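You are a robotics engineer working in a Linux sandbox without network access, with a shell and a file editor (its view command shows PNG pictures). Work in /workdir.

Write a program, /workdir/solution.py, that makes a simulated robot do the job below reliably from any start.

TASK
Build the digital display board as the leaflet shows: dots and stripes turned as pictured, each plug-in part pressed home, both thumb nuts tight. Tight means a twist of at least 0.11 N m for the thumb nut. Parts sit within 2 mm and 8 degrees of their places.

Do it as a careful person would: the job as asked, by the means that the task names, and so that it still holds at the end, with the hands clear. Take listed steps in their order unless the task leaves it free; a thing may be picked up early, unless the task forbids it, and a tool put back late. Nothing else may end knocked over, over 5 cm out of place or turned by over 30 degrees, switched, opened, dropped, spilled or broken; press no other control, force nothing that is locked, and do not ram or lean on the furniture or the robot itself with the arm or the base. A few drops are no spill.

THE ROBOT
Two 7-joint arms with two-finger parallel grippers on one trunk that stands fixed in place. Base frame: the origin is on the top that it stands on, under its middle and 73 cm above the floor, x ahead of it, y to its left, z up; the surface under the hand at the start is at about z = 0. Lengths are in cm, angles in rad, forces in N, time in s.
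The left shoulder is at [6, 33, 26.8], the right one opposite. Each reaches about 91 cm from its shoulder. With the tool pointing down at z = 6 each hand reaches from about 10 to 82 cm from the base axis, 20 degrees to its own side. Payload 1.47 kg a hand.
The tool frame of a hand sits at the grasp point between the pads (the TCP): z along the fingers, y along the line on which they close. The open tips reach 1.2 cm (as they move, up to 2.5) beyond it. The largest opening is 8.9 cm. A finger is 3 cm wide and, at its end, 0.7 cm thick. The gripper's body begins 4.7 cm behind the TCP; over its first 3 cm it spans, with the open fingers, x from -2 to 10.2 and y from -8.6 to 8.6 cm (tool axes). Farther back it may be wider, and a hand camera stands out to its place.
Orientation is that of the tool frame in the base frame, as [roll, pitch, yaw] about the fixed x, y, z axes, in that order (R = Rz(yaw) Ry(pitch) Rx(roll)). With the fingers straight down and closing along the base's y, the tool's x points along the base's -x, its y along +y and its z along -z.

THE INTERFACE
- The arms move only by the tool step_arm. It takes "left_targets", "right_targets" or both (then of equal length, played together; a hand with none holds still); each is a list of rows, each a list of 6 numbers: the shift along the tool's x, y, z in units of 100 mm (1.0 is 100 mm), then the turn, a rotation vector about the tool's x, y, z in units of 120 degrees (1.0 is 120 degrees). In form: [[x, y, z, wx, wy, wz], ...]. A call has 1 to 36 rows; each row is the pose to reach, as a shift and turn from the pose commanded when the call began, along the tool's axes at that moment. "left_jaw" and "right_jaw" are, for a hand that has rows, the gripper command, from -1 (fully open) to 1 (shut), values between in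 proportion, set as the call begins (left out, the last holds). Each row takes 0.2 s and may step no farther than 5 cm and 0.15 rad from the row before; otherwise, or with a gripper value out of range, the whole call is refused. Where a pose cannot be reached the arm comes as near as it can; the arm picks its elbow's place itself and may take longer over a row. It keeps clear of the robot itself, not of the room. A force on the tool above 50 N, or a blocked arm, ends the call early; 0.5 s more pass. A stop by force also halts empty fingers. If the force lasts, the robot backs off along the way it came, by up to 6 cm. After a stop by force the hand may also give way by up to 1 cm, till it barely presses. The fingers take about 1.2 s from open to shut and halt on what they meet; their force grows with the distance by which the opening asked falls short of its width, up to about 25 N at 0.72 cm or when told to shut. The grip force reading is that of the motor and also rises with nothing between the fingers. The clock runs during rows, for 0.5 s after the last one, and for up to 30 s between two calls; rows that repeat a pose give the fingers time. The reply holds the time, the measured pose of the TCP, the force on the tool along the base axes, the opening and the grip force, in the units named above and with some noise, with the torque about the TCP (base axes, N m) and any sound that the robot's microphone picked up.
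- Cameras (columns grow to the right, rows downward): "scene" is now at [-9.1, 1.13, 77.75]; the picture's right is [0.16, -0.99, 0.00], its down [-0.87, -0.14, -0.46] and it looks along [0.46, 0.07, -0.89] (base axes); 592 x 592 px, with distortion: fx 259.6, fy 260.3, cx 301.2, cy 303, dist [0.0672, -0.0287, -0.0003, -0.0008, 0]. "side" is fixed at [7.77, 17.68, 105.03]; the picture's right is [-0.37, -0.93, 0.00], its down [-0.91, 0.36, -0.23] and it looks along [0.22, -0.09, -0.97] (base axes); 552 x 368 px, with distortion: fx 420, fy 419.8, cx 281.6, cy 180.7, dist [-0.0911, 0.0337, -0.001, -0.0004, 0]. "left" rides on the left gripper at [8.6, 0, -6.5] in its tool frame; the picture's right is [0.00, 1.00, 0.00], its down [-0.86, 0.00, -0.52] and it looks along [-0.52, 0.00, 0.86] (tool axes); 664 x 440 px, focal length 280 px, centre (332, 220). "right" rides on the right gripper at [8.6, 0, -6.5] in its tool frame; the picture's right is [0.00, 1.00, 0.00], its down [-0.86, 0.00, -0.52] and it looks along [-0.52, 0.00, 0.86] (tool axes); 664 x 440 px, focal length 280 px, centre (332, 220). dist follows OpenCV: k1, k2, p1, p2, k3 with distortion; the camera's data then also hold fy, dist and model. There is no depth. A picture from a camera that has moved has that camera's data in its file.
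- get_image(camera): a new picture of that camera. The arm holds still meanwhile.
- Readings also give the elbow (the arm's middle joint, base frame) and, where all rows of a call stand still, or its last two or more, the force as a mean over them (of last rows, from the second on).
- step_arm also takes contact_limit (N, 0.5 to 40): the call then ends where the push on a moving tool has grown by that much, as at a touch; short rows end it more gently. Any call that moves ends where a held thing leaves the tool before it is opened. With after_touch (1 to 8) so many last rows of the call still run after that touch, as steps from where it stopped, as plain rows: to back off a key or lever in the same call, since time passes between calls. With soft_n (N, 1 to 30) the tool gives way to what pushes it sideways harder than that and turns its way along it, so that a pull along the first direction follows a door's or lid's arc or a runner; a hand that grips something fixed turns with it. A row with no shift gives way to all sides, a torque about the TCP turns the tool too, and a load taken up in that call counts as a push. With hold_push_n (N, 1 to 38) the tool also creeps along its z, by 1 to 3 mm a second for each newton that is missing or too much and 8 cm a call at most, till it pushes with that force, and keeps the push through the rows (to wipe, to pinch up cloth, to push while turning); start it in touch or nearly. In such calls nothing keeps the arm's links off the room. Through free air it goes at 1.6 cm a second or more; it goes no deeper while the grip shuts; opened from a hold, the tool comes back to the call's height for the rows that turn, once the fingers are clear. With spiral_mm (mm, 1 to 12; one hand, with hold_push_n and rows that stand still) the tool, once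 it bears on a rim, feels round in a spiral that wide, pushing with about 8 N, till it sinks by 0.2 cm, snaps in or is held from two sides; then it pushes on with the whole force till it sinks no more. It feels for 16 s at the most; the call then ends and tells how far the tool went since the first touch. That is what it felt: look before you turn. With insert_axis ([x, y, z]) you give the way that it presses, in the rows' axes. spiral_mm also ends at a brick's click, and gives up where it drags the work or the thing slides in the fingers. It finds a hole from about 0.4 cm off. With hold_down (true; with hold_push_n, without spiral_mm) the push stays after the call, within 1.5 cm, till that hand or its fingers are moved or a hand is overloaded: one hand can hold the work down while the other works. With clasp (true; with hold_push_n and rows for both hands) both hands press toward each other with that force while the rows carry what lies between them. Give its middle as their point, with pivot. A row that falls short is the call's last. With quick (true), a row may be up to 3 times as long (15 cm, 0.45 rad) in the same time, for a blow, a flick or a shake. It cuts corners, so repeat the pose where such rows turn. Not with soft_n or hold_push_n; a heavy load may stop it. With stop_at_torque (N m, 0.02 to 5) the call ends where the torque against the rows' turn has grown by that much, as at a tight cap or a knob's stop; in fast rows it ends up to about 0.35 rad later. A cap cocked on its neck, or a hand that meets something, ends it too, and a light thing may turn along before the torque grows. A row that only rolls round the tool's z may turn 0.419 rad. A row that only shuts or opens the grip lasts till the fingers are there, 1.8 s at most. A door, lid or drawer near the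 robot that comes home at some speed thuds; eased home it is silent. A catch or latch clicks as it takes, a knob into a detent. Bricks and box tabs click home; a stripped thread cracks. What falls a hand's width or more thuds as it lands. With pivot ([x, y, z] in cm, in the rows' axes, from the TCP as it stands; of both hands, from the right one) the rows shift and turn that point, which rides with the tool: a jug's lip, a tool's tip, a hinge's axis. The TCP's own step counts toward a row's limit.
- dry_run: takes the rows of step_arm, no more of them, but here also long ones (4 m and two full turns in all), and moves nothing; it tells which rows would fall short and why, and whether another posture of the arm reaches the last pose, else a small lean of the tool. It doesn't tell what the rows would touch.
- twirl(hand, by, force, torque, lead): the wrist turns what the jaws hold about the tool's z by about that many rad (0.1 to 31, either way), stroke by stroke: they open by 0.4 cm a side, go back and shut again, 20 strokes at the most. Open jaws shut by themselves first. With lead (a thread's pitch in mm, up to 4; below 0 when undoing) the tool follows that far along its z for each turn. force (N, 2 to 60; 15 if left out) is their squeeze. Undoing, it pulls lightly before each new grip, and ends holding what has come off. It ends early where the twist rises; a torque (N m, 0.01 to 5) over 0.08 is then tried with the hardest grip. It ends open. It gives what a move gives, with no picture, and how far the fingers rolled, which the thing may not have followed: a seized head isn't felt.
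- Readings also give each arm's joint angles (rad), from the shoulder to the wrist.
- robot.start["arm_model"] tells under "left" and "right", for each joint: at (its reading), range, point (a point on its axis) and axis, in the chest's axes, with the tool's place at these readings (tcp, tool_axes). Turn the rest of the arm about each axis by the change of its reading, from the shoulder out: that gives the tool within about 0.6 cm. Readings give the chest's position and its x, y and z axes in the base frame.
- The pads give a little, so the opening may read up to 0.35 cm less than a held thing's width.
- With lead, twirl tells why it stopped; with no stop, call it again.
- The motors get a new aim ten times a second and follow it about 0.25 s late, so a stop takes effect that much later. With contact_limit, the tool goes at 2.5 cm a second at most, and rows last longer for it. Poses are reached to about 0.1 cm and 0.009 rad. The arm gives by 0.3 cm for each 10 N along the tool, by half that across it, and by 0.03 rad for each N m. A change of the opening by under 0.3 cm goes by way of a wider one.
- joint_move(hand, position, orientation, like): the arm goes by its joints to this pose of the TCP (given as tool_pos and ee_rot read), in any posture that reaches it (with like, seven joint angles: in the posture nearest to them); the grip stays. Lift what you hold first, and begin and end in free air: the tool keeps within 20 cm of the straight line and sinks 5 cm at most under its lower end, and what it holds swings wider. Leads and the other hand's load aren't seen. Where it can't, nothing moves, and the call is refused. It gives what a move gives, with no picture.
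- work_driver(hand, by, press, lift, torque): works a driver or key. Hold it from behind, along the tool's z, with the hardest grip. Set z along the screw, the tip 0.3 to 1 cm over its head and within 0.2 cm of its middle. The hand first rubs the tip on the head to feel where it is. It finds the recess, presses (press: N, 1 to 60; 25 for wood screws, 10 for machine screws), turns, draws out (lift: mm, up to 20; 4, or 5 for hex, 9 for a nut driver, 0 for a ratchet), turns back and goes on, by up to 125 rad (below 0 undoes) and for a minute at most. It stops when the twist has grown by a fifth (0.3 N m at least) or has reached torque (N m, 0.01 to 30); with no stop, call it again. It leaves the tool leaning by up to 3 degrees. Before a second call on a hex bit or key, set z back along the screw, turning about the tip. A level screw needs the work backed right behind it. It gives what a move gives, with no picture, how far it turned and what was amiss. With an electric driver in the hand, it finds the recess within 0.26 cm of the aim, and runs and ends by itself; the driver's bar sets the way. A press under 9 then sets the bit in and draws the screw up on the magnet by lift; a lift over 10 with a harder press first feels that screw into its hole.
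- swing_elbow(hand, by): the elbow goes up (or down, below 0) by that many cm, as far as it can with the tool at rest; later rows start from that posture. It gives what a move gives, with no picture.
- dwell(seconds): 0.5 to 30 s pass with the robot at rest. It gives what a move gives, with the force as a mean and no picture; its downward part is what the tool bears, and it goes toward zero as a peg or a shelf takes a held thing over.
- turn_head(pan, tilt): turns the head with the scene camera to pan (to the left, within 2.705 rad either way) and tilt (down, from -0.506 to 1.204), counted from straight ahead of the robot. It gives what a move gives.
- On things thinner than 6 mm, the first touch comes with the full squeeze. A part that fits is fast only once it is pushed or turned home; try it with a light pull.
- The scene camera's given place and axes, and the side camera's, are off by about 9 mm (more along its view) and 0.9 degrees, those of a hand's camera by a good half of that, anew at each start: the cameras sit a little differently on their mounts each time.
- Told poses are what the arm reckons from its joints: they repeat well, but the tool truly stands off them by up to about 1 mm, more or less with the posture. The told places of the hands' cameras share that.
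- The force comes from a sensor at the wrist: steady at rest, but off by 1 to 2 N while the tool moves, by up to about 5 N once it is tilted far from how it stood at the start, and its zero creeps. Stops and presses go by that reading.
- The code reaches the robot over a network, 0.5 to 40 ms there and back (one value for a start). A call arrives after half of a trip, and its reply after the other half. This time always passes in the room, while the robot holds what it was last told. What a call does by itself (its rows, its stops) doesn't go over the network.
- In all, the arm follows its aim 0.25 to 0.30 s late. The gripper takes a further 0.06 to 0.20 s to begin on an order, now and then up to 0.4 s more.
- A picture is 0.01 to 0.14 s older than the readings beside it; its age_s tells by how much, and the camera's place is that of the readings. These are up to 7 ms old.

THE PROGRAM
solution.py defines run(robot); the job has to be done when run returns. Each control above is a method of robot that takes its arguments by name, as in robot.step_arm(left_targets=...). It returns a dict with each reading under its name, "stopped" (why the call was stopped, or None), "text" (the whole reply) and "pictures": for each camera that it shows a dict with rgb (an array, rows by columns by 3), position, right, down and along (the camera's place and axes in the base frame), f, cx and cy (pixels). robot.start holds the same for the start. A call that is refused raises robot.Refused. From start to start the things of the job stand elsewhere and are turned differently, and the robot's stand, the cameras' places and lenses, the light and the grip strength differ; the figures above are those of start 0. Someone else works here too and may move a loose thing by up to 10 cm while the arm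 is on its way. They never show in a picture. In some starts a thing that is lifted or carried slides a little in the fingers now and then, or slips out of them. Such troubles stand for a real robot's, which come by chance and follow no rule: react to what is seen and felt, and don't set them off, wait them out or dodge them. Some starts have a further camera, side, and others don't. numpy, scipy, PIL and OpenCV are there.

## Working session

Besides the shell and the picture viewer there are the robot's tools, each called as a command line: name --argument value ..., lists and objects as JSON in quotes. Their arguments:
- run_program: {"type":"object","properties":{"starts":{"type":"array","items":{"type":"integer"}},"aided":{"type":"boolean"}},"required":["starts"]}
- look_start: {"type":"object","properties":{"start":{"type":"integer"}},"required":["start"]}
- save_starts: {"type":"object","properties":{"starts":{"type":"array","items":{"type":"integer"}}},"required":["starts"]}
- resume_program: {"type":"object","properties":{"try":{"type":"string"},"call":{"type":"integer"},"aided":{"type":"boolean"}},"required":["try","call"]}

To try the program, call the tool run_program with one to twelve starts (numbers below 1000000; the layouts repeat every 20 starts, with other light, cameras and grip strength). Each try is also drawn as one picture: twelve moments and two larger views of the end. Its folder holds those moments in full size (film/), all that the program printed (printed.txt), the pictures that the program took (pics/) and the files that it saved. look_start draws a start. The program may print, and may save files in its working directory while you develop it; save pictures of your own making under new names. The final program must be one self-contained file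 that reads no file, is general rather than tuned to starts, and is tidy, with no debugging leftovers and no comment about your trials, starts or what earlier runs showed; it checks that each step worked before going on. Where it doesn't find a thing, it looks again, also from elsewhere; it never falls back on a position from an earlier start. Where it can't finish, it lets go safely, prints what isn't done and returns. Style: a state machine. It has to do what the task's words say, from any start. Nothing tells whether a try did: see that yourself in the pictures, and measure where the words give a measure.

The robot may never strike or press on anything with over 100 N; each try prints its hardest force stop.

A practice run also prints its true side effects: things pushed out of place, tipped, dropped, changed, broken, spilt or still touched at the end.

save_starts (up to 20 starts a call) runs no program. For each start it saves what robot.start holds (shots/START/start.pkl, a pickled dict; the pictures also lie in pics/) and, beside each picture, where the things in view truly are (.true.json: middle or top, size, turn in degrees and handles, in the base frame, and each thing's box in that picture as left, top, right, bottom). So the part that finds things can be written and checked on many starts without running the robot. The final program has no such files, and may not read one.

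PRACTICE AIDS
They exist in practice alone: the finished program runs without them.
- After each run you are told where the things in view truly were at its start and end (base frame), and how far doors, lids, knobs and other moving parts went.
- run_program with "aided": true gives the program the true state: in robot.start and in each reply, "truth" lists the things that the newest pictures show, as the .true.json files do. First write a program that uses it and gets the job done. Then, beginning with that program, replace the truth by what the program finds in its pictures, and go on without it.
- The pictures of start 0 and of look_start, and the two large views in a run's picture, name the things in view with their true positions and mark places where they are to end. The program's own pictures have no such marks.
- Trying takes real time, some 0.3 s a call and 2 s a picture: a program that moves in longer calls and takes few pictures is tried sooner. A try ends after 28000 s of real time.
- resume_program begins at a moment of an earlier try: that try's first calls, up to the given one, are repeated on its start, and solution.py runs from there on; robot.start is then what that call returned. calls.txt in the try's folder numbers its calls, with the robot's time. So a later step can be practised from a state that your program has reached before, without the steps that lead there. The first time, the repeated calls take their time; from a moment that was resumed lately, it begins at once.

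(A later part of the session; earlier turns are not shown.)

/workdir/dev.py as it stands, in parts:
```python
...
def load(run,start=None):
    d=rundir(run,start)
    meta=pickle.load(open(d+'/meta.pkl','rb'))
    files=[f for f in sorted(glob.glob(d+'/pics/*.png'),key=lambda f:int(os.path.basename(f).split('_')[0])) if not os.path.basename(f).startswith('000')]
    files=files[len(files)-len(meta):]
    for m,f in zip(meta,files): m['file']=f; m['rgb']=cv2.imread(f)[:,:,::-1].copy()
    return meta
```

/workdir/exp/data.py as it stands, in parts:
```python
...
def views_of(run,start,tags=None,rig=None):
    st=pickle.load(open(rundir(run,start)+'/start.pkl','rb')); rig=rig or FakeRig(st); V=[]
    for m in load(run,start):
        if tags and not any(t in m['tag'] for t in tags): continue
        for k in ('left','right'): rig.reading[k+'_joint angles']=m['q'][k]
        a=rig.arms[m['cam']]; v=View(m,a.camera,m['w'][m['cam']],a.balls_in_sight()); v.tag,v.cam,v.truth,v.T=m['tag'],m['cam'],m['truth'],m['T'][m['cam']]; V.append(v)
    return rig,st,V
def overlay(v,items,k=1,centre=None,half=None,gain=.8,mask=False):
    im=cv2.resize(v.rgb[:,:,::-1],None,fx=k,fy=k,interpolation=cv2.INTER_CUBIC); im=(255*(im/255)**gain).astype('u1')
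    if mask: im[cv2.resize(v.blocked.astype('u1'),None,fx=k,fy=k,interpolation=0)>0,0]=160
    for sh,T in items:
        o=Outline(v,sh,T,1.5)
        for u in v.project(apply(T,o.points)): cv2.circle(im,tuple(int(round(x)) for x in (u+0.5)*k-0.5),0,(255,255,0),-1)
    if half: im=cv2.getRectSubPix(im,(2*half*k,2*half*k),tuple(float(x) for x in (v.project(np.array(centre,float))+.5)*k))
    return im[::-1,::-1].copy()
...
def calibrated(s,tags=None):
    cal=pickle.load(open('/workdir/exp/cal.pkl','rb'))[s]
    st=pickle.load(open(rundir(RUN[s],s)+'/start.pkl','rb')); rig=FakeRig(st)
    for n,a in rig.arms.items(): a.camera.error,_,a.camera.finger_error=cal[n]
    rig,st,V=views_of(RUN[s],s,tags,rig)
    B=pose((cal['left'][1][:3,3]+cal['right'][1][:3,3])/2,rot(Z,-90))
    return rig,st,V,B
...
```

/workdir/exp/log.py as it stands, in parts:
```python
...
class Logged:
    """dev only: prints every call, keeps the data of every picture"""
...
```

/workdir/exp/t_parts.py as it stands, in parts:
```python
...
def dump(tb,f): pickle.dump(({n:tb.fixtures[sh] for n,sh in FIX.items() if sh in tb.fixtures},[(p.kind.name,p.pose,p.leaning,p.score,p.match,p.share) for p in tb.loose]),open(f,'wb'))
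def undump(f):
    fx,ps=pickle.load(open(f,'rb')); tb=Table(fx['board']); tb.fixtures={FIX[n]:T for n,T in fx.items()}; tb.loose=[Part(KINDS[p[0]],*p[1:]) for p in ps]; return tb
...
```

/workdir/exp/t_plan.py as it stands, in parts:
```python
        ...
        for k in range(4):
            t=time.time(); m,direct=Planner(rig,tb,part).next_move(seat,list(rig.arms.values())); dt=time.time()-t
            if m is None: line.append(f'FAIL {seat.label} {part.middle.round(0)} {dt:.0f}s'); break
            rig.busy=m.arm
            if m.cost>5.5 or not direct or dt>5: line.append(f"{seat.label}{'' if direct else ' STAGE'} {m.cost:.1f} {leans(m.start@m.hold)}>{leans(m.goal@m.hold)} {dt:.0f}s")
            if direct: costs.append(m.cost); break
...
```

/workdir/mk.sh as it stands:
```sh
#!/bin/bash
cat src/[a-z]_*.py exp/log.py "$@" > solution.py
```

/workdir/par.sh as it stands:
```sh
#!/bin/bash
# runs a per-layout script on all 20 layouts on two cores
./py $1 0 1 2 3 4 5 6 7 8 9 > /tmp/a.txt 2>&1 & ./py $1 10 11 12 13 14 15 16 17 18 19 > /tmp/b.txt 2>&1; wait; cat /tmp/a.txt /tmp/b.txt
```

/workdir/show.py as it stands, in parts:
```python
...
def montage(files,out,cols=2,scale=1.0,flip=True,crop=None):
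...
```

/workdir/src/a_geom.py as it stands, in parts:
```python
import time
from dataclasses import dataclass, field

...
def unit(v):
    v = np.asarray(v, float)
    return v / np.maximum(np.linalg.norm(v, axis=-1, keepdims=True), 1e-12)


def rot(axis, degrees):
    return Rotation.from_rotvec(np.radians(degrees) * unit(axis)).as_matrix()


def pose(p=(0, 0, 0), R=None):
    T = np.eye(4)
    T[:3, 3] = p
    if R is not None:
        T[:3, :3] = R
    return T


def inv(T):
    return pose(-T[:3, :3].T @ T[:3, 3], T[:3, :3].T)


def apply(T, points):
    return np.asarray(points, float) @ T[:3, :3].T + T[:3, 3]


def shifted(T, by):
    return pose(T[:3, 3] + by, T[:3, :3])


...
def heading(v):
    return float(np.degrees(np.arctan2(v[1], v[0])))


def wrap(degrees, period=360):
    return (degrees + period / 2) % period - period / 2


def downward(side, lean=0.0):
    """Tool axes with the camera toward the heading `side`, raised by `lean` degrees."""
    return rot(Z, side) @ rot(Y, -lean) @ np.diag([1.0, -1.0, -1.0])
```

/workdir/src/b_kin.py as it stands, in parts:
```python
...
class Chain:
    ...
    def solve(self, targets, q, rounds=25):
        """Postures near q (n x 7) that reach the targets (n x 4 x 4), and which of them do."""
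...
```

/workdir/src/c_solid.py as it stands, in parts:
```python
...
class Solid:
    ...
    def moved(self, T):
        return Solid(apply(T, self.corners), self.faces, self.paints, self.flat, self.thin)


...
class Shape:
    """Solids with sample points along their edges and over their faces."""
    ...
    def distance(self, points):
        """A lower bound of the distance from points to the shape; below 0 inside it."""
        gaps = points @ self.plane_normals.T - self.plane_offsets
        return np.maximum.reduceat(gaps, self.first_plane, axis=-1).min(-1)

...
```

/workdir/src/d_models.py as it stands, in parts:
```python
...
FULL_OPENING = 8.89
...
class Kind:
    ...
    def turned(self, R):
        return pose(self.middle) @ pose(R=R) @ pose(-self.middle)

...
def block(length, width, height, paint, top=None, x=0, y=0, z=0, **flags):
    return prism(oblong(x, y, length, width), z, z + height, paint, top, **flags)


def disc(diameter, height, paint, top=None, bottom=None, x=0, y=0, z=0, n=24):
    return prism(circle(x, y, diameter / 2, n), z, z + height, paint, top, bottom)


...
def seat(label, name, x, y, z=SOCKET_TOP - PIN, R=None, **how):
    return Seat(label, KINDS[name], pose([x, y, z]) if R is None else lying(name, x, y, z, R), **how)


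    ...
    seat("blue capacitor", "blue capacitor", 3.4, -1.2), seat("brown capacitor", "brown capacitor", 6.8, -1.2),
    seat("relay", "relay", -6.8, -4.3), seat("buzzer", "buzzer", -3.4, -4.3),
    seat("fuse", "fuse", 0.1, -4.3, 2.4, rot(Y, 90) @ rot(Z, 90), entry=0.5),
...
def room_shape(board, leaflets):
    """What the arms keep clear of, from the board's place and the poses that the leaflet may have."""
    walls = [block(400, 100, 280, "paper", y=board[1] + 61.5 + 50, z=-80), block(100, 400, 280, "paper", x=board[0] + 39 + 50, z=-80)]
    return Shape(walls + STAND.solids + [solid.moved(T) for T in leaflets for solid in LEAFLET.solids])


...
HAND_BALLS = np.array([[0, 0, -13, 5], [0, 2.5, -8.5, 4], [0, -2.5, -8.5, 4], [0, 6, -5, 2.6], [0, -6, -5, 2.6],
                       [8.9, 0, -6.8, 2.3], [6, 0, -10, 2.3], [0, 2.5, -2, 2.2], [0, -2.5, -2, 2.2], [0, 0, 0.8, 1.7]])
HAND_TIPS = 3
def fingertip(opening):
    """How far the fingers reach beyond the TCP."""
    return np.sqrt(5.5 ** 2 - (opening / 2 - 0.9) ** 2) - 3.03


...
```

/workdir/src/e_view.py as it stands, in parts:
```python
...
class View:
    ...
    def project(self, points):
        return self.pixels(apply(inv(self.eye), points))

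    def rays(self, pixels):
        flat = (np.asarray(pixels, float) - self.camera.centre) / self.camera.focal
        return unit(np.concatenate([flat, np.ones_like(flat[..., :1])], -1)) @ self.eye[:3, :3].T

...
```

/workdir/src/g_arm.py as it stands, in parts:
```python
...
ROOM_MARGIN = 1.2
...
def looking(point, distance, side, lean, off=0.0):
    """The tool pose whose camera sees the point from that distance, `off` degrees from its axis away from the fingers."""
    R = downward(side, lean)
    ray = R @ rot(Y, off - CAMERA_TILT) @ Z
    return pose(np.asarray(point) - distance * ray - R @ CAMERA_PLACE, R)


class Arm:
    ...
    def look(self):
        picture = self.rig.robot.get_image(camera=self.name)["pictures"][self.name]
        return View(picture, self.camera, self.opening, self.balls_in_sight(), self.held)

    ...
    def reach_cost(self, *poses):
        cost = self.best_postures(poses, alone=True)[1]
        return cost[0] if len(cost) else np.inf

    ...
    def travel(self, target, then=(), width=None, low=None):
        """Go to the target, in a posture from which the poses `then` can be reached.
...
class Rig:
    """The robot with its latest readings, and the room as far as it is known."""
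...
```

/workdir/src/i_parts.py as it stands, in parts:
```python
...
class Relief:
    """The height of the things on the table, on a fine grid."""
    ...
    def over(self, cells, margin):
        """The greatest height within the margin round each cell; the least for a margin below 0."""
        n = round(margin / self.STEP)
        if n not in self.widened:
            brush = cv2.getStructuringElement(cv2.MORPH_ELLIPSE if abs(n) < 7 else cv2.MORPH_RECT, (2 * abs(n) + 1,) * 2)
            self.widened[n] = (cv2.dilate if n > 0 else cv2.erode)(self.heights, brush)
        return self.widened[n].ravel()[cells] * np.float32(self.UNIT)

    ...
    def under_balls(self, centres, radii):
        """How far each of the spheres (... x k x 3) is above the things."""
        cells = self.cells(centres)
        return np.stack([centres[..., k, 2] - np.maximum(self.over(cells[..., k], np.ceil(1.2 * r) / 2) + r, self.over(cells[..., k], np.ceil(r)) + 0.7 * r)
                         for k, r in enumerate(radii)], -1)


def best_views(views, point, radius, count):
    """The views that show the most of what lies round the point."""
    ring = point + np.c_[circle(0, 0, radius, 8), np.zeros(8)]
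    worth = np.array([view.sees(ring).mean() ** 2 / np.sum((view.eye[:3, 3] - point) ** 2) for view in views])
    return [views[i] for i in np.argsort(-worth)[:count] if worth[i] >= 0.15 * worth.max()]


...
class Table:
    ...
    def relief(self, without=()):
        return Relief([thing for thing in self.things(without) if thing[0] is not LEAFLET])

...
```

```bash
cd /workdir && cat > src/j_grasp.py <<'E'

# ----------------------------------------------------------------------------
# Choosing how to hold a part
# ----------------------------------------------------------------------------

WIDE_GAP, TIGHT_GAP = 0.45, 0.22
REGRASP, FAIR_COST, MOST_COST = 3.0, 7.5, 12.0
BARE = Relief([])


def finger_points(width, gap):
    """Points over the room that the fingers take up while they shut on a width from a gap on each side."""
    back = np.array([0.3, 0.6, 0.9, 1.3, 1.8, 2.4, 3.0])
    plate = [(x, 0) for x in np.linspace(-1.55, 1.55, 11)] + [(x, z) for x in (-1.55, 1.55) for z in back]
    rib = [(x, z) for x in (-0.8, 0, 0.8) for z in (1.1, 1.9, 2.8)]
    link = [(x, z) for x in (-2, 0, 2) for z in (4.0, 5.2)]
    layers = [(plate, y) for y in np.linspace(0.04, gap + 0.62, 4)] + [(rib, gap + 1), (rib, gap + 1.32), (link, 0.3), (link, gap + 1.6)]
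    return np.float32([(x, side * (width / 2 + y), fingertip(width) - z) for outline, y in layers for x, z in outline for side in (-1, 1)])


def way_out(T):
    """The direction nearest to straight up in which open fingers at T slide off what is between them."""
    return unit(Z - T[2, 1] * T[:3, 1])


def awkwardness(R):
    """What it costs to work with the tool's axes so (... x 3 x 3); infinite if the hand would lie on the table."""
    lean, tilt = np.degrees(np.arctan2(R[..., 2, 0], -R[..., 2, 2])), np.degrees(np.arcsin(np.abs(R[..., 2, 1]).clip(0, 1)))
    cost = np.where(lean > 0, lean / 62, lean / 36) ** 2 + (tilt / 22) ** 2
    return np.where((lean > -39) & (lean < 72) & (tilt < 46), cost, np.inf)


def crowding(R, places, width, gap, relief, room=None):
    """What it costs that the hand comes near things, with the tool's axes R and the TCP at each of the places."""
    places = np.float32(places)
    cost = np.full(len(places), np.inf)
    balls = HAND_BALLS[:-HAND_TIPS]
    if room and (room.distance(places.mean(0) + balls[:, :3] @ R.T) - balls[:, 3]).min() < ROOM_MARGIN - 0.5:
        return cost
    fingers = finger_points(width, gap) @ np.float32(R.T)
    lowest = fingers[np.argsort(fingers[:, 2])[:100:6]]
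    if abs(R[2, 1]) > 0.1:
        fingers = np.vstack([fingers] + [fingers[::3] + np.float32(lift * way_out(R)) for lift in (0.6, 1.5)])
    left = np.flatnonzero(places[:, 2] + lowest[0, 2] > 0.07)
    for points in (lowest, fingers):
        points = places[left, None] + points
        cells = relief.cells(points)
        clear = (points[..., 2] - relief.over(cells, 0.1)).min(1)
        left, points, cells, clear = (values[clear > 0.07] for values in (left, points, cells, clear))
    near = sum(weight * ((points[..., 2] - relief.over(cells, margin)).min(1) < 0.05) for margin, weight in ((0.2, 1.0), (0.3, 0.6), (0.5, 0.3)))
    body = relief.under_balls(places[left, None] + balls[:, :3] @ R.T, balls[:, 3]).min(1)
    cost[left] = np.where(body > 0.25, near + 8 * np.maximum(0, 0.2 - clear) + 0.8 * np.maximum(0, 1.3 - body), np.inf)
    return cost


class Grip:
    """One way of turning the hand to a part, with all the places for the pads on it that hold it."""

    def __init__(self, kind, closing, approach, width, face, area):
        self.width = width
        self.axes = np.array([np.cross(closing, approach), closing, approach]).T
        aside, deep = np.stack(np.meshgrid(np.arange(-2.1, 2.11, 0.3), np.arange(-1.5, 2.3, 0.1))).reshape(2, -1, 1)
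        inside, behind = 1.45 - np.abs(face @ self.axes[:, 0] - aside), deep - 0.1 - face @ approach
        covered = (inside > 0) & (behind > 0) & (inside + behind > 0.15)
        held = area * covered.mean(1)
        keep = (held > min(0.1, 0.4 * area)) & (behind.min(1) < 0.7)
        covered, aside, deep, held = covered[keep] / covered[keep].sum(1, keepdims=True), aside[keep], deep[keep], held[keep]
        self.places = kind.middle + aside * self.axes[:, 0] + (deep - fingertip(width)) * approach
        self.patches = covered @ face
        self.spans = np.sqrt(np.maximum(covered @ np.sum(face ** 2, 1) - np.sum(self.patches ** 2, 1), 0)) + 0.12
        self.costs = 4 * np.exp(-held / min(0.45, 0.6 * area)) + 0.5 * np.exp(-held / 1.5) + 0.25 * np.abs(aside[:, 0])

    def tool(self, i):
        return pose(self.places[i], self.axes)

    def leverage(self, T):
        """What it costs that a push from above, with the part at T, turns it in the fingers."""
        return (np.linalg.norm(self.patches @ T[:2, :3].T, axis=1) / self.spans) ** 2


def grips_for(kind, roll):
    """All the ways to turn the hand to a part; those across a round one start from `roll` degrees."""
    def spots(half):
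        n = max(3, min(round(half / 0.04), 24))
        return (np.arange(n) + 0.5) * 2 * half / n - half

    grips = []
    for turn in range(0, 360 // kind.spins, 15 if kind.round else 90):
        R = rot(Z, turn + roll)
        width, breadth = np.abs(R[:2, :2].T) @ kind.size[:2] if not kind.round else (kind.size[0], 0.35)
        face = np.array([a * R[:, 1] + z * Z for a in ([0] if kind.round else spots(breadth / 2)) for z in spots(kind.half[2])])
        if width < FULL_OPENING - 2:
            grips += [(R[:, 0], rot(R[:, 0], lean) @ -Z, width, face, breadth * kind.size[2]) for lean in np.arange(0, 360, 7.5)]
    if kind.name == "cell":
        face = np.array([(x, y, 0) for x in spots(1) for y in spots(1) if x * x + y * y < 1])
        grips.append((Z, -Y, kind.size[2], face, np.pi))
    grips += [(-closing, *rest) for closing, *rest in grips if kind.spins == 2]
    if kind.name == "pane":
        return [grip for grip in grips if grip[1][2] < -0.999]
    if kind.name == "buzzer":  # only a camera that sits low sees its pins
        return [grip for grip in grips if np.cross(grip[0], grip[1])[2] < -0.35]
    return grips


@dataclass
class Move:
    """An arm takes a part from one pose to another with the tool at `hold` in the part's frame."""

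    cost: float
    arm: Arm
    hold: np.ndarray
    width: float
    gap: float
    start: np.ndarray
    goal: np.ndarray
    seats: bool = False


class Planner:
    """Finds the next move for a loose part."""

    def __init__(self, rig, table, part, relief=None):
        self.rig, self.table, self.kind = rig, table, part.kind
        self.relief = relief or table.relief(without=[part])
        self.pose, self.roll = part.pose, 0.0
        if self.kind.round and abs(part.pose[2, 2]) < 0.97:
            self.roll = wrap(heading(part.pose[2, :2]) - 90, 15)
            if not self.kind.pins:
                self.pose, self.roll = part.pose @ self.kind.turned(rot(Z, self.roll)), 0.0
        self.starts = np.array([self.pose @ T for T in self.kind.same])
        self.ways = grips_for(self.kind, self.roll)
        self.axes = np.array([[np.cross(closing, approach), closing, approach] for closing, approach, *_ in self.ways]).transpose(0, 2, 1)
        self._grips = {}

    def grip(self, i):
        if i not in self._grips:
            self._grips[i] = Grip(self.kind, *self.ways[i])
        return self._grips[i]

    def _end(self, grip, poses, costs, relief, gaps, among):
        """For one end of a move: (pose, gap) of each way to stand there, and the costs of these for each place of the pads."""
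        ends = [(k, gap) for k in np.flatnonzero(costs < costs.min() + 1.5) for gap in gaps]
        rows = np.full((len(ends), len(among)), np.inf)
        for row, (k, gap) in zip(rows, ends):
            row[among] = costs[k] + (gap < gaps[0]) + crowding(poses[k][:3, :3] @ grip.axes, apply(poses[k], grip.places[among]), grip.width,
                                                               gap, relief, None if relief is BARE else self.rig.room)
        return [(poses[k], gap) for k, gap in ends], rows

    def best_move(self, starts, goals, extras=0.0, arms=(None,), limit=MOST_COST, reliefs=(None, None)):
        """The cheapest move from one of the starts to one of the goals, or None. Without arms, reach is left out."""
        picks, puts = (awkwardness(np.array(poses)[None, :, :3, :3] @ self.axes[:, None]) for poses in (starts, goals))
        puts = puts + extras
        bounds = picks.min(1) + puts.min(1)
        best = None
        for i in np.argsort(bounds):
            if bounds[i] + 0.8 > limit:
                break
            grip = self.grip(i)
            among = grip.costs + bounds[i] < limit
            if not among.any():
                continue
            first, first_costs = self._end(grip, starts, picks[i], reliefs[0] or self.relief, (WIDE_GAP, TIGHT_GAP), among)
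            first_costs += grip.costs
            among = first_costs.min(0) + puts[i].min() < limit
            if not among.any():
                continue
            last, last_costs = self._end(grip, goals, puts[i], reliefs[1] or self.relief, (TIGHT_GAP,), among)
            last_costs += [grip.leverage(T) for T, _ in last]
            for arm in arms:
                move = self._reached(arm, grip, (first, last), (first_costs.copy(), last_costs.copy()), limit)
                if move:
                    best, limit = move, move.cost - (0.5 if arm else 0.2)
        return best

    def _reached(self, arm, grip, ends, costs, limit):
        """The cheapest move with this grip that the arm can make. Reach is worked out only where it may matter."""
        checked = set(), set()
        while True:
            total = costs[0].min(0) + costs[1].min(0) + (0.4 if arm and arm is not self.rig.busy else 0)
            j = total.argmin()
            if total[j] >= limit:
                return None
            rows = [cost[:, j].argmin() for cost in costs]
            pending = [side for side in (0, 1) if arm and rows[side] not in checked[side]]
            if not pending:
                (start, gap), (goal, _) = ends[0][rows[0]], ends[1][rows[1]]
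                return Move(total[j], arm, grip.tool(j), grip.width, gap, start, goal)
            side = pending[0]
            T = ends[side][rows[side]][0]
            alike = [k for k, (other, _) in enumerate(ends[side]) if np.array_equal(other, T)]
            checked[side].update(alike)
            costs[side][alike] += 0.35 * max(0, arm.reach_cost(T @ grip.tool(j)) - 0.8)

    def seat_goals(self, seat):
        """The poses at which the part may be let go at its seat, and what each costs."""
        T = self.table.board @ seat.place
        lifts = [0] + [seat.drop] * bool(seat.drop)
        return [shifted(T, lift * Z) @ same for lift in lifts for same in self.kind.same], np.repeat(2.0 * (np.array(lifts) > 0), len(self.kind.same))

    def to_seat(self, seat, arms, limit=MOST_COST):
        move = self.best_move(self.starts, *self.seat_goals(seat), arms, limit)
        return move and replace(move, seats=True)

    def rests(self):
        """The firm ways to lie at the origin of a table: for each the poses that are alike, and what its wobble costs."""
        rolls = self.kind.round and self.kind.pins
        for rest, firmness in zip(self.kind.rests, self.kind.firmness):
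            if firmness > 0.2:
                turns = range(0, 360 // self.kind.spins, 30) if rolls and abs(rest[2, 2]) < 0.1 else [0]
                for turn in turns:
                    yield [rest @ self.kind.turned(rot(Z, turn - self.roll)) @ T for T in self.kind.same], 0.3 / firmness

    def prospects(self, seat):
        """For each firm rest on a bare table: the cost of all the moves from there to the seat, and the first of them."""
        rests = list(self.rests())
        moves = [self.best_move(poses, *self.seat_goals(seat), reliefs=(BARE, None)) for poses, _ in rests]
        found = [(poses, move.cost + wobble, move) for move, (poses, wobble) in zip(moves, rests) if move]
        goals, extras = [T for poses, *_ in found for T in poses], [cost for poses, cost, _ in found for _ in poses]
        for move, (poses, wobble) in zip(moves, rests):
            move = goals and not move and self.best_move(poses, goals, np.array(extras), limit=2 * MOST_COST, reliefs=(BARE, BARE))
            found += [(poses, move.cost + REGRASP + wobble, move)] if move else []
        return found

    def free_spots(self, count=4):
        """Bare places on the table with room for a hand, the roomiest and nearest first."""
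        board = self.table.board[:3, 3]
        spots = PLAN[::3, ::3].reshape(-1, 3)
        spots = spots[(spots[:, 0] > 13) & (spots[:, 0] < board[0] + 12) & (np.abs(spots[:, 1] - board[1]) < 42)]
        room = sum(self.relief.at(spots, margin) == 0 for margin in (3, 4, 5, 7)) * (self.relief.at(spots, 3) == 0)
        worth = room + np.minimum(self.rig.room.distance(spots + 2 * Z), 16) / 3 - np.linalg.norm(spots - self.pose[:3, 3], axis=1) / 15
        worth[room == 0] = -np.inf
        chosen = []
        while len(chosen) < count and np.isfinite(worth.max()):
            chosen.append(spots[worth.argmax()])
            worth[np.linalg.norm(spots - chosen[-1], axis=1) < 9] = -np.inf
        return chosen

    def strain(self, T, width, arms, gap=WIDE_GAP):
        """What it costs the best of the arms to have its tool at T."""
        cost = awkwardness(T[:3, :3])
        cost += crowding(T[:3, :3], [T[:3, 3]], width, gap, self.relief, self.rig.room)[0] if np.isfinite(cost) else 0
        return cost + 0.35 * min(arm.reach_cost(T) for arm in arms) if np.isfinite(cost) else np.inf

    def to_table(self, prospects, arms, limit=np.inf):
        """The best move to a bare spot, with the cost of the moves that follow it."""
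        options = []
        for poses, later, following in sorted(prospects, key=lambda prospect: prospect[1]):
            first = self.best_move(self.starts, poses, limit=min(MOST_COST, limit - REGRASP - later), reliefs=(None, BARE))
            if first:
                options.append((first.cost + later, poses, later, first, following))
                limit = min(limit, first.cost + REGRASP + later + 3)
        for _, poses, later, first, following in sorted(options, key=lambda option: option[0])[:3]:
            for spot in self.free_spots():
                places = [pose(spot, rot(Z, turn)) for turn in range(0, 360, 30)]
                strains = [self.strain(T @ first.goal @ first.hold, first.width, arms, TIGHT_GAP)
                           + (self.strain(T @ following.start @ following.hold, following.width, self.rig.arms.values()) if following else 0)
                           for T in places]
                for k in np.argsort(strains)[:2]:
                    move = np.isfinite(strains[k]) and self.best_move(self.starts, places[k] @ poses, 0.0, arms)
                    if move:
                        return replace(move, cost=move.cost + REGRASP + later)
        return None

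    def next_move(self, seat, arms, fair=FAIR_COST):
        """The move to the seat, or else one that turns or shifts the part first; None if there is neither."""
        direct = self.to_seat(seat, arms)
        if direct and direct.cost < fair:
            return direct
        return self.to_table(self.prospects(seat), arms, direct.cost + 2 if direct else np.inf) or direct

    def aside(self, arms):
        """A move that takes the part out of the way."""
        return self.to_table([(poses, wobble, None) for poses, wobble in self.rests()], arms)

    def carry_on(self, move, seat):
        """The move with a new goal that suits the way the part now sits in the hand: the seat, or with None a bare spot."""
        if seat:
            goals, extras = self.seat_goals(seat)
        else:
            rests = [(T, wobble) for poses, wobble in self.rests() for T in poses] + [(T @ self.kind.rests[0], 9) for T in [np.eye(4)]]
            rest = min(rests, key=lambda rest: rest[1] + awkwardness((rest[0] @ move.hold)[:3, :3]))[0]
            goals = [pose(spot, rot(Z, turn)) @ rest for spot in self.free_spots(2) for turn in range(0, 360, 45)]
            extras = np.zeros(len(goals))
        costs = [extra + self.strain(T @ move.hold, move.width, [move.arm], TIGHT_GAP) for T, extra in zip(goals, extras)]
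        return replace(move, goal=goals[np.argmin(costs)], seats=bool(seat)) if np.isfinite(min(costs, default=np.inf)) else None
E
sed -i 's/from dataclasses import dataclass, field/from dataclasses import dataclass, replace/' src/a_geom.py
python3 - <<'E'
s=open('/workdir/src/d_models.py').read()
a='''seat("relay", "relay", -6.8, -4.3), seat("buzzer", "buzzer", -3.4, -4.3),'''
assert a in s
s=s.replace(a,'''seat("buzzer", "buzzer", -3.4, -4.3), seat("relay", "relay", -6.8, -4.3),''')
open('/workdir/src/d_models.py','w').write(s)
s=open('/workdir/exp/t_plan.py').read()
s=s.replace("m,direct=Planner(rig,tb,part).next_move(seat,list(rig.arms.values())); dt=time.time()-t","m=Planner(rig,tb,part).next_move(seat,list(rig.arms.values()),FAIR_COST+3*k); dt=time.time()-t; direct=m and m.seats")
s=s.replace("m.cost>5.5","m.cost>6.5")
open('/workdir/exp/t_plan.py','w').write(s)
E
./par.sh exp/t_plan.py
```

```text
0 13s blue capacitor STAGE 13.6 0/-0>-0/15 3s | blue capacitor 7.1 60/0>-30/0 0s | FAIL brown capacitor [24.  9.  0.] 2s
1 19s colon STAGE 22.1 -22/-0>68/0 2s | colon STAGE 13.2 67/-0>-22/0 2s | long chip STAGE 23.7 0/0>0/0 1s | long chip STAGE 16.3 -22/0>68/0 1s | blue capacitor STAGE 10.9 -1/-15>0/-0 2s | brown capacitor STAGE 11.9 7/0>7/0 3s
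2 24s blue capacitor STAGE 16.6 1/-15>-0/15 3s | blue capacitor 6.6 60/0>-30/0 0s | FAIL brown capacitor [ 19. -22.   1.] 2s | FAIL relay [14. 19.  1.] 3s | fuse 8.6 30/15>30/0 2s | FAIL red cap [10. -3.  0.] 7s
3 10s brown capacitor STAGE 12.7 0/-0>-0/-0 3s | brown capacitor 8.4 60/-0>-30/0 0s | fuse 7.2 26/-15>30/-0 1s
4 14s FAIL colon [34. 33.  0.] 4s | blue capacitor STAGE 10.2 0/0>-0/15 2s | FAIL brown capacitor [ 48. -12.   0.] 2s
5 9s FAIL brown capacitor [45. 43.  0.] 3s
6 9s colon 8.0 22/0>22/0 1s | FAIL brown capacitor [26. 27.  0.] 2s
7 24s short chip STAGE 8.0 -8/0>-8/0 2s | blue capacitor STAGE 11.6 -0/0>0/0 2s | blue capacitor 7.5 68/0>-22/0 0s | brown capacitor STAGE 10.7 0/-0>0/-0 3s | FAIL buzzer [ 21. -20.   1.] 2s
8 14s FAIL short chip [44. 18.  0.] 0s | blue capacitor STAGE 9.8 0/0>-0/0 2s | FAIL brown capacitor [24. 10.  0.] 3s
9 11s blue capacitor STAGE 11.5 0/0>-0/-15 2s | blue capacitor 7.4 68/-0>-22/0 0s | FAIL brown capacitor [38. -3.  0.] 3s | fuse 6.6 30/-0>30/0 0s
10 16s blue capacitor 9.3 59/0>-30/0 1s | left spacer 3.4 7/0>7/0 7s
11 8s FAIL short chip [43. 25.  0.] 0s
12 18s digit 4 STAGE 9.1 37/-1>60/0 2s | FAIL colon [23. 14.  2.] 5s | blue capacitor STAGE 11.7 0/15>-0/-15 2s | FAIL brown capacitor [26. 34.  0.] 2s | fuse 9.0 46/-0>45/-0 1s
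13 21s blue capacitor STAGE 14.7 0/-15>0/-0 3s | blue capacitor 9.0 60/0>-30/0 0s | brown capacitor 6.9 60/-0>-30/0 0s | right nut 4.3 22/0>22/0 6s
14 11s brown capacitor STAGE 11.1 0/-0>0/0 3s | brown capacitor 7.6 67/-0>-23/0 0s | relay STAGE 8.3 -0/0>0/0 2s
15 13s blue capacitor STAGE 9.8 0/-0>-0/-0 3s | brown capacitor 7.8 68/-0>-22/0 2s
16 27s FAIL short chip [ 6. -6.  1.] 5s | blue capacitor STAGE 10.3 0/0>0/0 3s | blue capacitor 6.8 68/-0>-22/0 0s | FAIL brown capacitor [ 11. -20.   0.] 2s | fuse 7.8 30/15>30/-0 1s | left nut 5.8 45/0>45/0 5s
17 10s long chip 7.4 0/0>0/0 0s | blue capacitor STAGE 11.3 2/0>0/15 2s
18 21s FAIL short chip [10. -1.  1.] 5s | blue capacitor STAGE 14.6 0/0>0/-15 3s | blue capacitor 6.6 60/-0>-30/0 0s | brown capacitor STAGE 13.7 0/-0>-0/-0 4s | brown capacitor 7.8 68/-0>-22/0 0s
19 12s blue capacitor 9.5 -30/0>60/0 2s | FAIL brown capacitor [ 41. -12.   0.] 3s | fuse 6.5 28/-0>30/-0 0s
```

```bash
cd /workdir && sed -i 's/turns = range(0, 360 \/\/ self.kind.spins, 30) if rolls/turns = range(0, 360 \/\/ self.kind.spins, 15) if rolls/' src/j_grasp.py && cat > exp/t_see.py <<'E'
from t_parts import *
def see(cases,n=3,k=2,half=80):
  ims=[]
  for s,xy in cases:
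    rig,st,V,B=calibrated(s); tb=undump(f'exp/table{s}.pkl')
    p=min(tb.loose,key=lambda p:np.linalg.norm(p.middle[:2]-xy)); print(s,p.middle,p.kind.name,p.leaning,p.pose[:3,0],p.pose[:3,2])
    for v in best_views(V,p.middle,1,4)[:n]: ims.append(overlay(v,[q.thing for q in tb.loose]+[(STAND,np.eye(4))],k,p.middle,half))
    while len(ims)%n: ims.append(ims[-1]*0)
  montage(ims,'v/m.png',4,1,flip=False)
if __name__=='__main__': see([(16,(6,-6)),(18,(10,-1)),(2,(10,-3)),(2,(14,19)),(4,(34,33)),(12,(23,14))],2)
E
./py exp/t_see.py
```

```text
16 [ 6.064 -5.939  0.775] short chip False [ 0.93  -0.369  0.   ] [0. 0. 1.]
18 [10.322 -0.855  0.775] short chip False [-0.999 -0.045  0.   ] [0. 0. 1.]
2 [ 9.564 -3.463  0.46 ] red cap False [0.999 0.052 0.   ] [0. 0. 1.]
2 [14.096 19.192  0.75 ] relay False [-0.511 -0.86   0.   ] [-0.86   0.511  0.   ]
4 [34.315 32.72   0.5  ] colon False [-0. -0.  1.] [0.211 0.978 0.   ]
12 [22.7   14.023  1.5  ] colon False [ 0. -0.  1.] [-0.832  0.555  0.   ]
```

View /workdir/v/m.png

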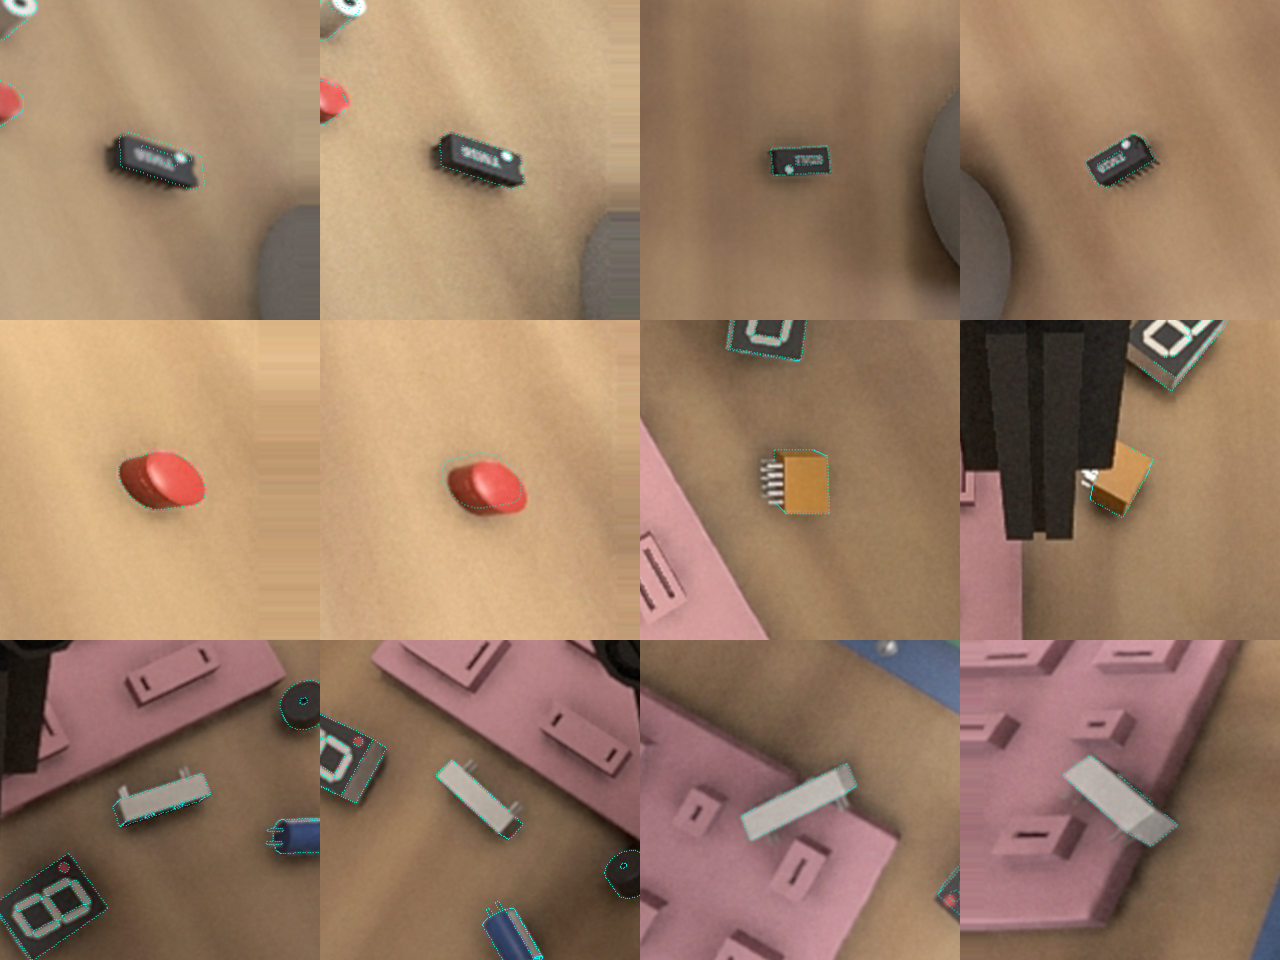

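```bash
cd /workdir && cat > /tmp/r.py <<'E'
from t_parts import *
ims=[]
for s in (18,16):
    rig,st,V,B=calibrated(s)
    pts=np.array([[0,0,2],[8,0,10],[0,0,10],[5,3,10],[5,-3,10],[0,0,0]],float)
    def sc(v):
        u=v.project(pts); z=apply(inv(v.eye),pts)[:,2]
        return np.sum((z>2)&(u[:,0]>0)&(u[:,0]<664)&(u[:,1]>0)&(u[:,1]<440))-0.001*np.linalg.norm(v.eye[:3,3])
    for v in sorted(V,key=lambda v:-sc(v))[:2]:
        v.blocked[:]=False; print(v.eye[:3,3],sc(v)); ims.append(overlay(v,[(STAND,np.eye(4))],1,gain=.6))
montage(ims,'v/m.png',2,1,flip=False)
E
./py /tmp/r.py; ls runs/016_start18 runs/016_start18/film
```

```text
[21.521 -0.943 22.667] 2.9687300171173083
[21.491 14.038 22.687] 2.96574167058673
[17.1   -2.165 22.972] 3.971280470511298
[ 23.657 -17.497  17.901] 3.965558514527217
runs/016_start18:
calls.txt
film
film.png
log.txt
meta.pkl
pics
printed.txt
solution.py
start.pkl

runs/016_start18/film:
00_0s.png
01_7s.png
02_20s.png
03_28s.png
04_35s.png
05_40s.png
06_51s.png
07_57s.png
08_65s.png
09_71s.png
10_82s.png
11_86s.png
```

View /workdir/v/m.png

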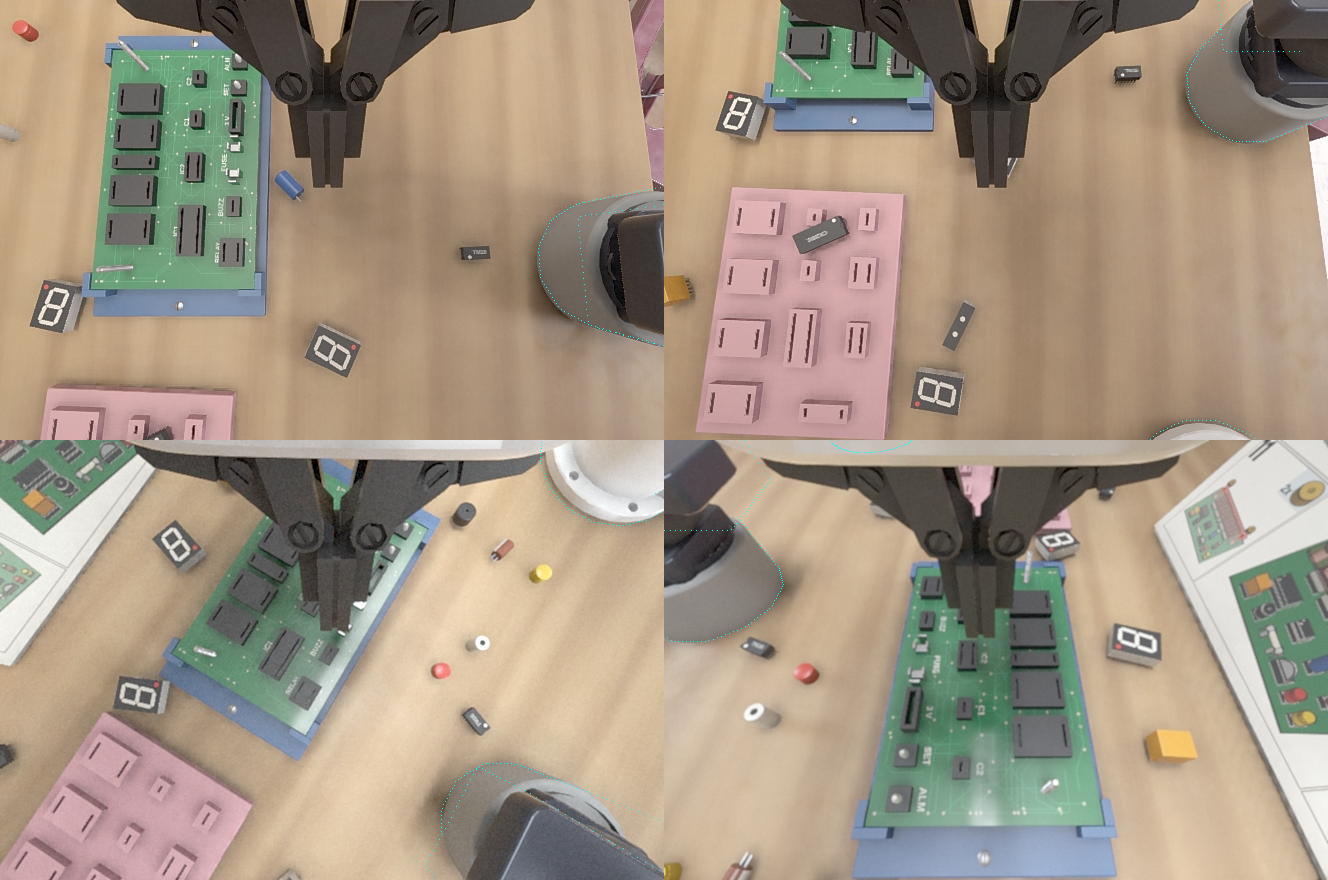

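```bash
cd /workdir && python3 - <<'E'
import cv2
im=cv2.imread('runs/016_start18/film/00_0s.png'); print(im.shape)
a=cv2.imread('runs/016_start16/film/11_86s.png') 
import glob
f=sorted(glob.glob('runs/016_start16/film/*'))[-1]; a=cv2.imread(f)
import numpy as np
cv2.imwrite('v/m.png',np.hstack([im,a]))
E
cat > /tmp/r.py <<'E'
from t_parts import *
ims=[]; K=[]
pts=np.array([[0,0,8],[3,3,14],[3,-3,14],[0,0,18],[0,0,25],[0,0,0]],float)
C=[]
for s in range(20):
    rig,st,V,B=calibrated(s)
    for i,v in enumerate(V):
        u=v.project(pts); z=apply(inv(v.eye),pts)[:,2]
        C.append((np.sum((z>2)&(u[:,0]>0)&(u[:,0]<664)&(u[:,1]>0)&(u[:,1]<440)),s,i,v.eye.copy(),v.rgb.copy()) if np.sum((z>2)&(u[:,0]>0)&(u[:,0]<664)&(u[:,1]>0)&(u[:,1]<440))>=4 else (0,))
C=[c for c in C if c[0]]; print([(int(c[0]),c[1],c[2],c[3][:3,3].round(0).tolist()) for c in C]); pickle.dump(C,open('/tmp/mast.pkl','wb'))
E
./py /tmp/r.py
```

```text
(400, 640, 3)
[][ WARN:0@0.012] global loadsave.cpp:275 findDecoder imread_('runs/016_start16/film/11_86s.png'): can't open/read file: check file path/integrity
```

View /workdir/v/m.png

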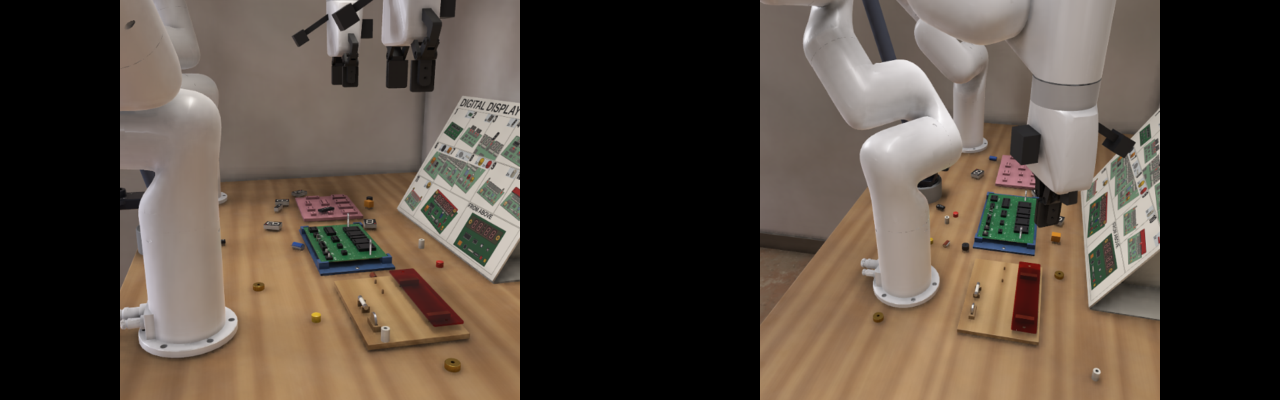

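```bash
cd /workdir && cat > exp/e8.py <<'E'
def run(robot):
    cv2.setNumThreads(1)
    rb=Logged(robot); rig=Rig(rb); L,R=rig.arms['left'],rig.arms['right']
    b=np.array([33,2,0.]); rig.room=room_shape(b,[pose([b[0]+14,y,0]) for y in (-42,0,42)]); rig.relief=BARE
    R.travel(pose([28,-42,26],downward(0)),width=8.89)
    for side,lean,d in ((0,-15,30),(50,-15,28),(-50,-15,28),(80,0,26),(-80,0,26)):
        try: L.travel(looking([0,0,12],d,side,lean,8),width=8.89); L.look()
        except Trouble as e: print(e)
E
./mk.sh exp/e8.py
```

```text
(no output)
```

run_program --starts '[0]' --aided true

```text
start 0: the program ran to its end; ended at 20 s after 9 calls; force stops 0; side effects: none; picture: runs/017_start0/film.png
truly, at the start (base frame, cm): coin cell middle [29.8, -28.6, 2.0], turned -90.0 degrees; red window pane middle [38.8, -23.3, 2.1], turned -90.0 degrees; digit module middle [40.1, 38.7, 0.7], turned 132.0 degrees; digit module middle [30.6, 32.3, 1.8], turned 131.0 degrees; digit module middle [31.3, 44.1, 0.7], turned 129.0 degrees; digit module middle [22.3, 16.5, 0.7], turned 103.0 degrees; colon module middle [46.2, 40.4, 0.7], turned 153.0 degrees; long chip middle [19.3, 21.4, 0.5], turned -153.0 degrees; short chip middle [44.6, 12.4, 0.5], turned 86.0 degrees; blue capacitor middle [25.1, 36.6, 0.7], turned -178.0 degrees; brown capacitor middle [23.9, 9.3, 0.5], turned 118.0 degrees; orange relay middle [31.7, 37.8, 1.0], turned 57.0 degrees; buzzer module middle [45.2, 5.3, 0.8], turned -37.0 degrees; white fuse middle [29.7, -23.7, 2.0], turned -90.0 degrees; red button cap middle [45.7, -14.6, 0.5], turned 132.0 degrees; yellow button cap middle [58.3, -21.4, 0.5], turned 74.0 degrees
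truly, at the end (base frame, cm): coin cell middle [29.8, -28.6, 2.0], turned -90.0 degrees; white spacer middle [18.3, 11.7, 0.9], turned -7.0 degrees; white spacer middle [11.2, -3.2, 0.9], turned -91.0 degrees; red window pane middle [38.8, -23.3, 2.1], turned -90.0 degrees; digit module middle [40.1, 38.7, 0.7], turned 132.0 degrees; digit module middle [30.6, 32.3, 1.8], turned 131.0 degrees; digit module middle [31.3, 44.1, 0.7], turned 129.0 degrees; digit module middle [22.3, 16.5, 0.7], turned 103.0 degrees; colon module middle [46.2, 40.4, 0.7], turned 153.0 degrees; long chip middle [19.3, 21.4, 0.5], turned -153.0 degrees; short chip middle [44.6, 12.4, 0.5], turned 86.0 degrees; blue capacitor middle [25.1, 36.6, 0.7], turned -178.0 degrees; brown capacitor middle [23.9, 9.3, 0.5], turned 118.0 degrees; orange relay middle [31.7, 37.8, 1.0], turned 57.0 degrees; buzzer module middle [45.2, 5.3, 0.8], turned -37.0 degrees; white fuse middle [29.7, -23.7, 2.0], turned -90.0 degrees
the left arm can't reach [ 0.3  1.6 29.5]
the left arm can't reach [ 0.3 -1.6 29.5]
```

```bash
cd /workdir && cat > /tmp/r.py <<'E'
from t_parts import *
rig,st,V=views_of(17,0); cal=pickle.load(open('exp/cal.pkl','rb'))[0]
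rig.arms['left'].camera.error=cal['left'][0]
ims=[]
for v in V:
    v.blocked[:]=False; print(v.eye[:3,3]); ims.append(overlay(v,[(STAND,np.eye(4))],1,gain=.6))
montage(ims,'v/m.png',2,1,flip=False)
E
./py /tmp/r.py
```

```text
[18.622  0.069 35.905]
[11.013 13.332 34.333]
[ 11.325 -13.355  34.363]
```

View /workdir/v/m.png

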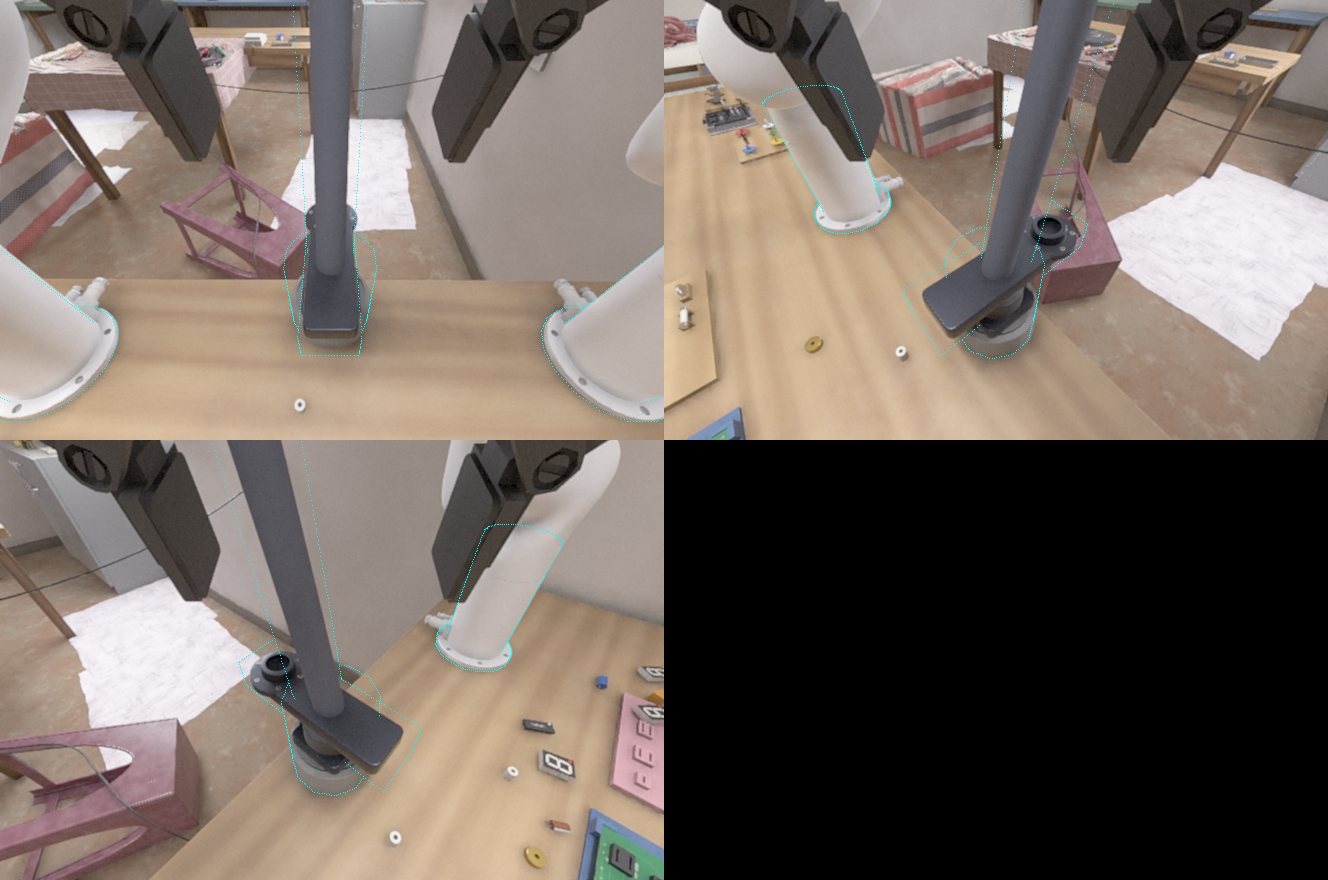

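```bash
cd /workdir && cat > /tmp/r.py <<'E'
from t_parts import *
rig,st,V=views_of(17,0); cal=pickle.load(open('exp/cal.pkl','rb'))[0]
rig.arms['left'].camera.error=cal['left'][0]
def tri(obs):
    A=0;b=0
    for i,(x,y) in obs.items():
        r=V[i].rays(np.array([663-x,439-y])); P=np.eye(3)-np.outer(r,r); A=A+P; b=b+P@V[i].eye[:3,3]
    p=np.linalg.solve(A,b); return p,[np.round(np.array([663,439])-V[i].project(p)-obs[i],0) for i in obs]
print(tri({0:(304,329),1:(258,292),2:(376,329)}))
print(tri({0:(358,329),1:(286,331),2:(404,290)}))
print('bottom',tri({0:(356,339),1:(292,338)}))
print('pole',tri({0:(331,266),1:(335,268),2:(329,267)}))
S=Shape([disc(9.6,4.5,'black',n=16),disc(7.4,12,'black',n=12),block(20,4.6,1.6,'black',x=-2.2,z=12),disc(3.4,75,'black',n=8).moved(pose([0,0,13],rot(Y,-9)))],0.3)
ims=[]
for v in V:
    v.blocked[:]=False; ims.append(overlay(v,[(S,np.eye(4))],2,[0,0,12],110,gain=.6))
montage(ims,'v/m.png',3,1,flip=False)
E
./py /tmp/r.py
```

```text
(array([ 7.107, -2.433, 10.45 ]), [array([-1.,  1.]), array([-1.,  1.]), array([-1., -2.])])
(array([ 7.11 ,  2.569, 10.489]), [array([-1.,  1.]), array([-0.,  1.]), array([-0., -1.])])
bottom (array([6.822, 2.53 , 8.19 ]), [array([-1., -2.]), array([-1.,  2.])])
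pole (array([-0.462,  0.1  , 10.158]), [array([-0., -1.]), array([-1.,  2.]), array([-1., -1.])])
```

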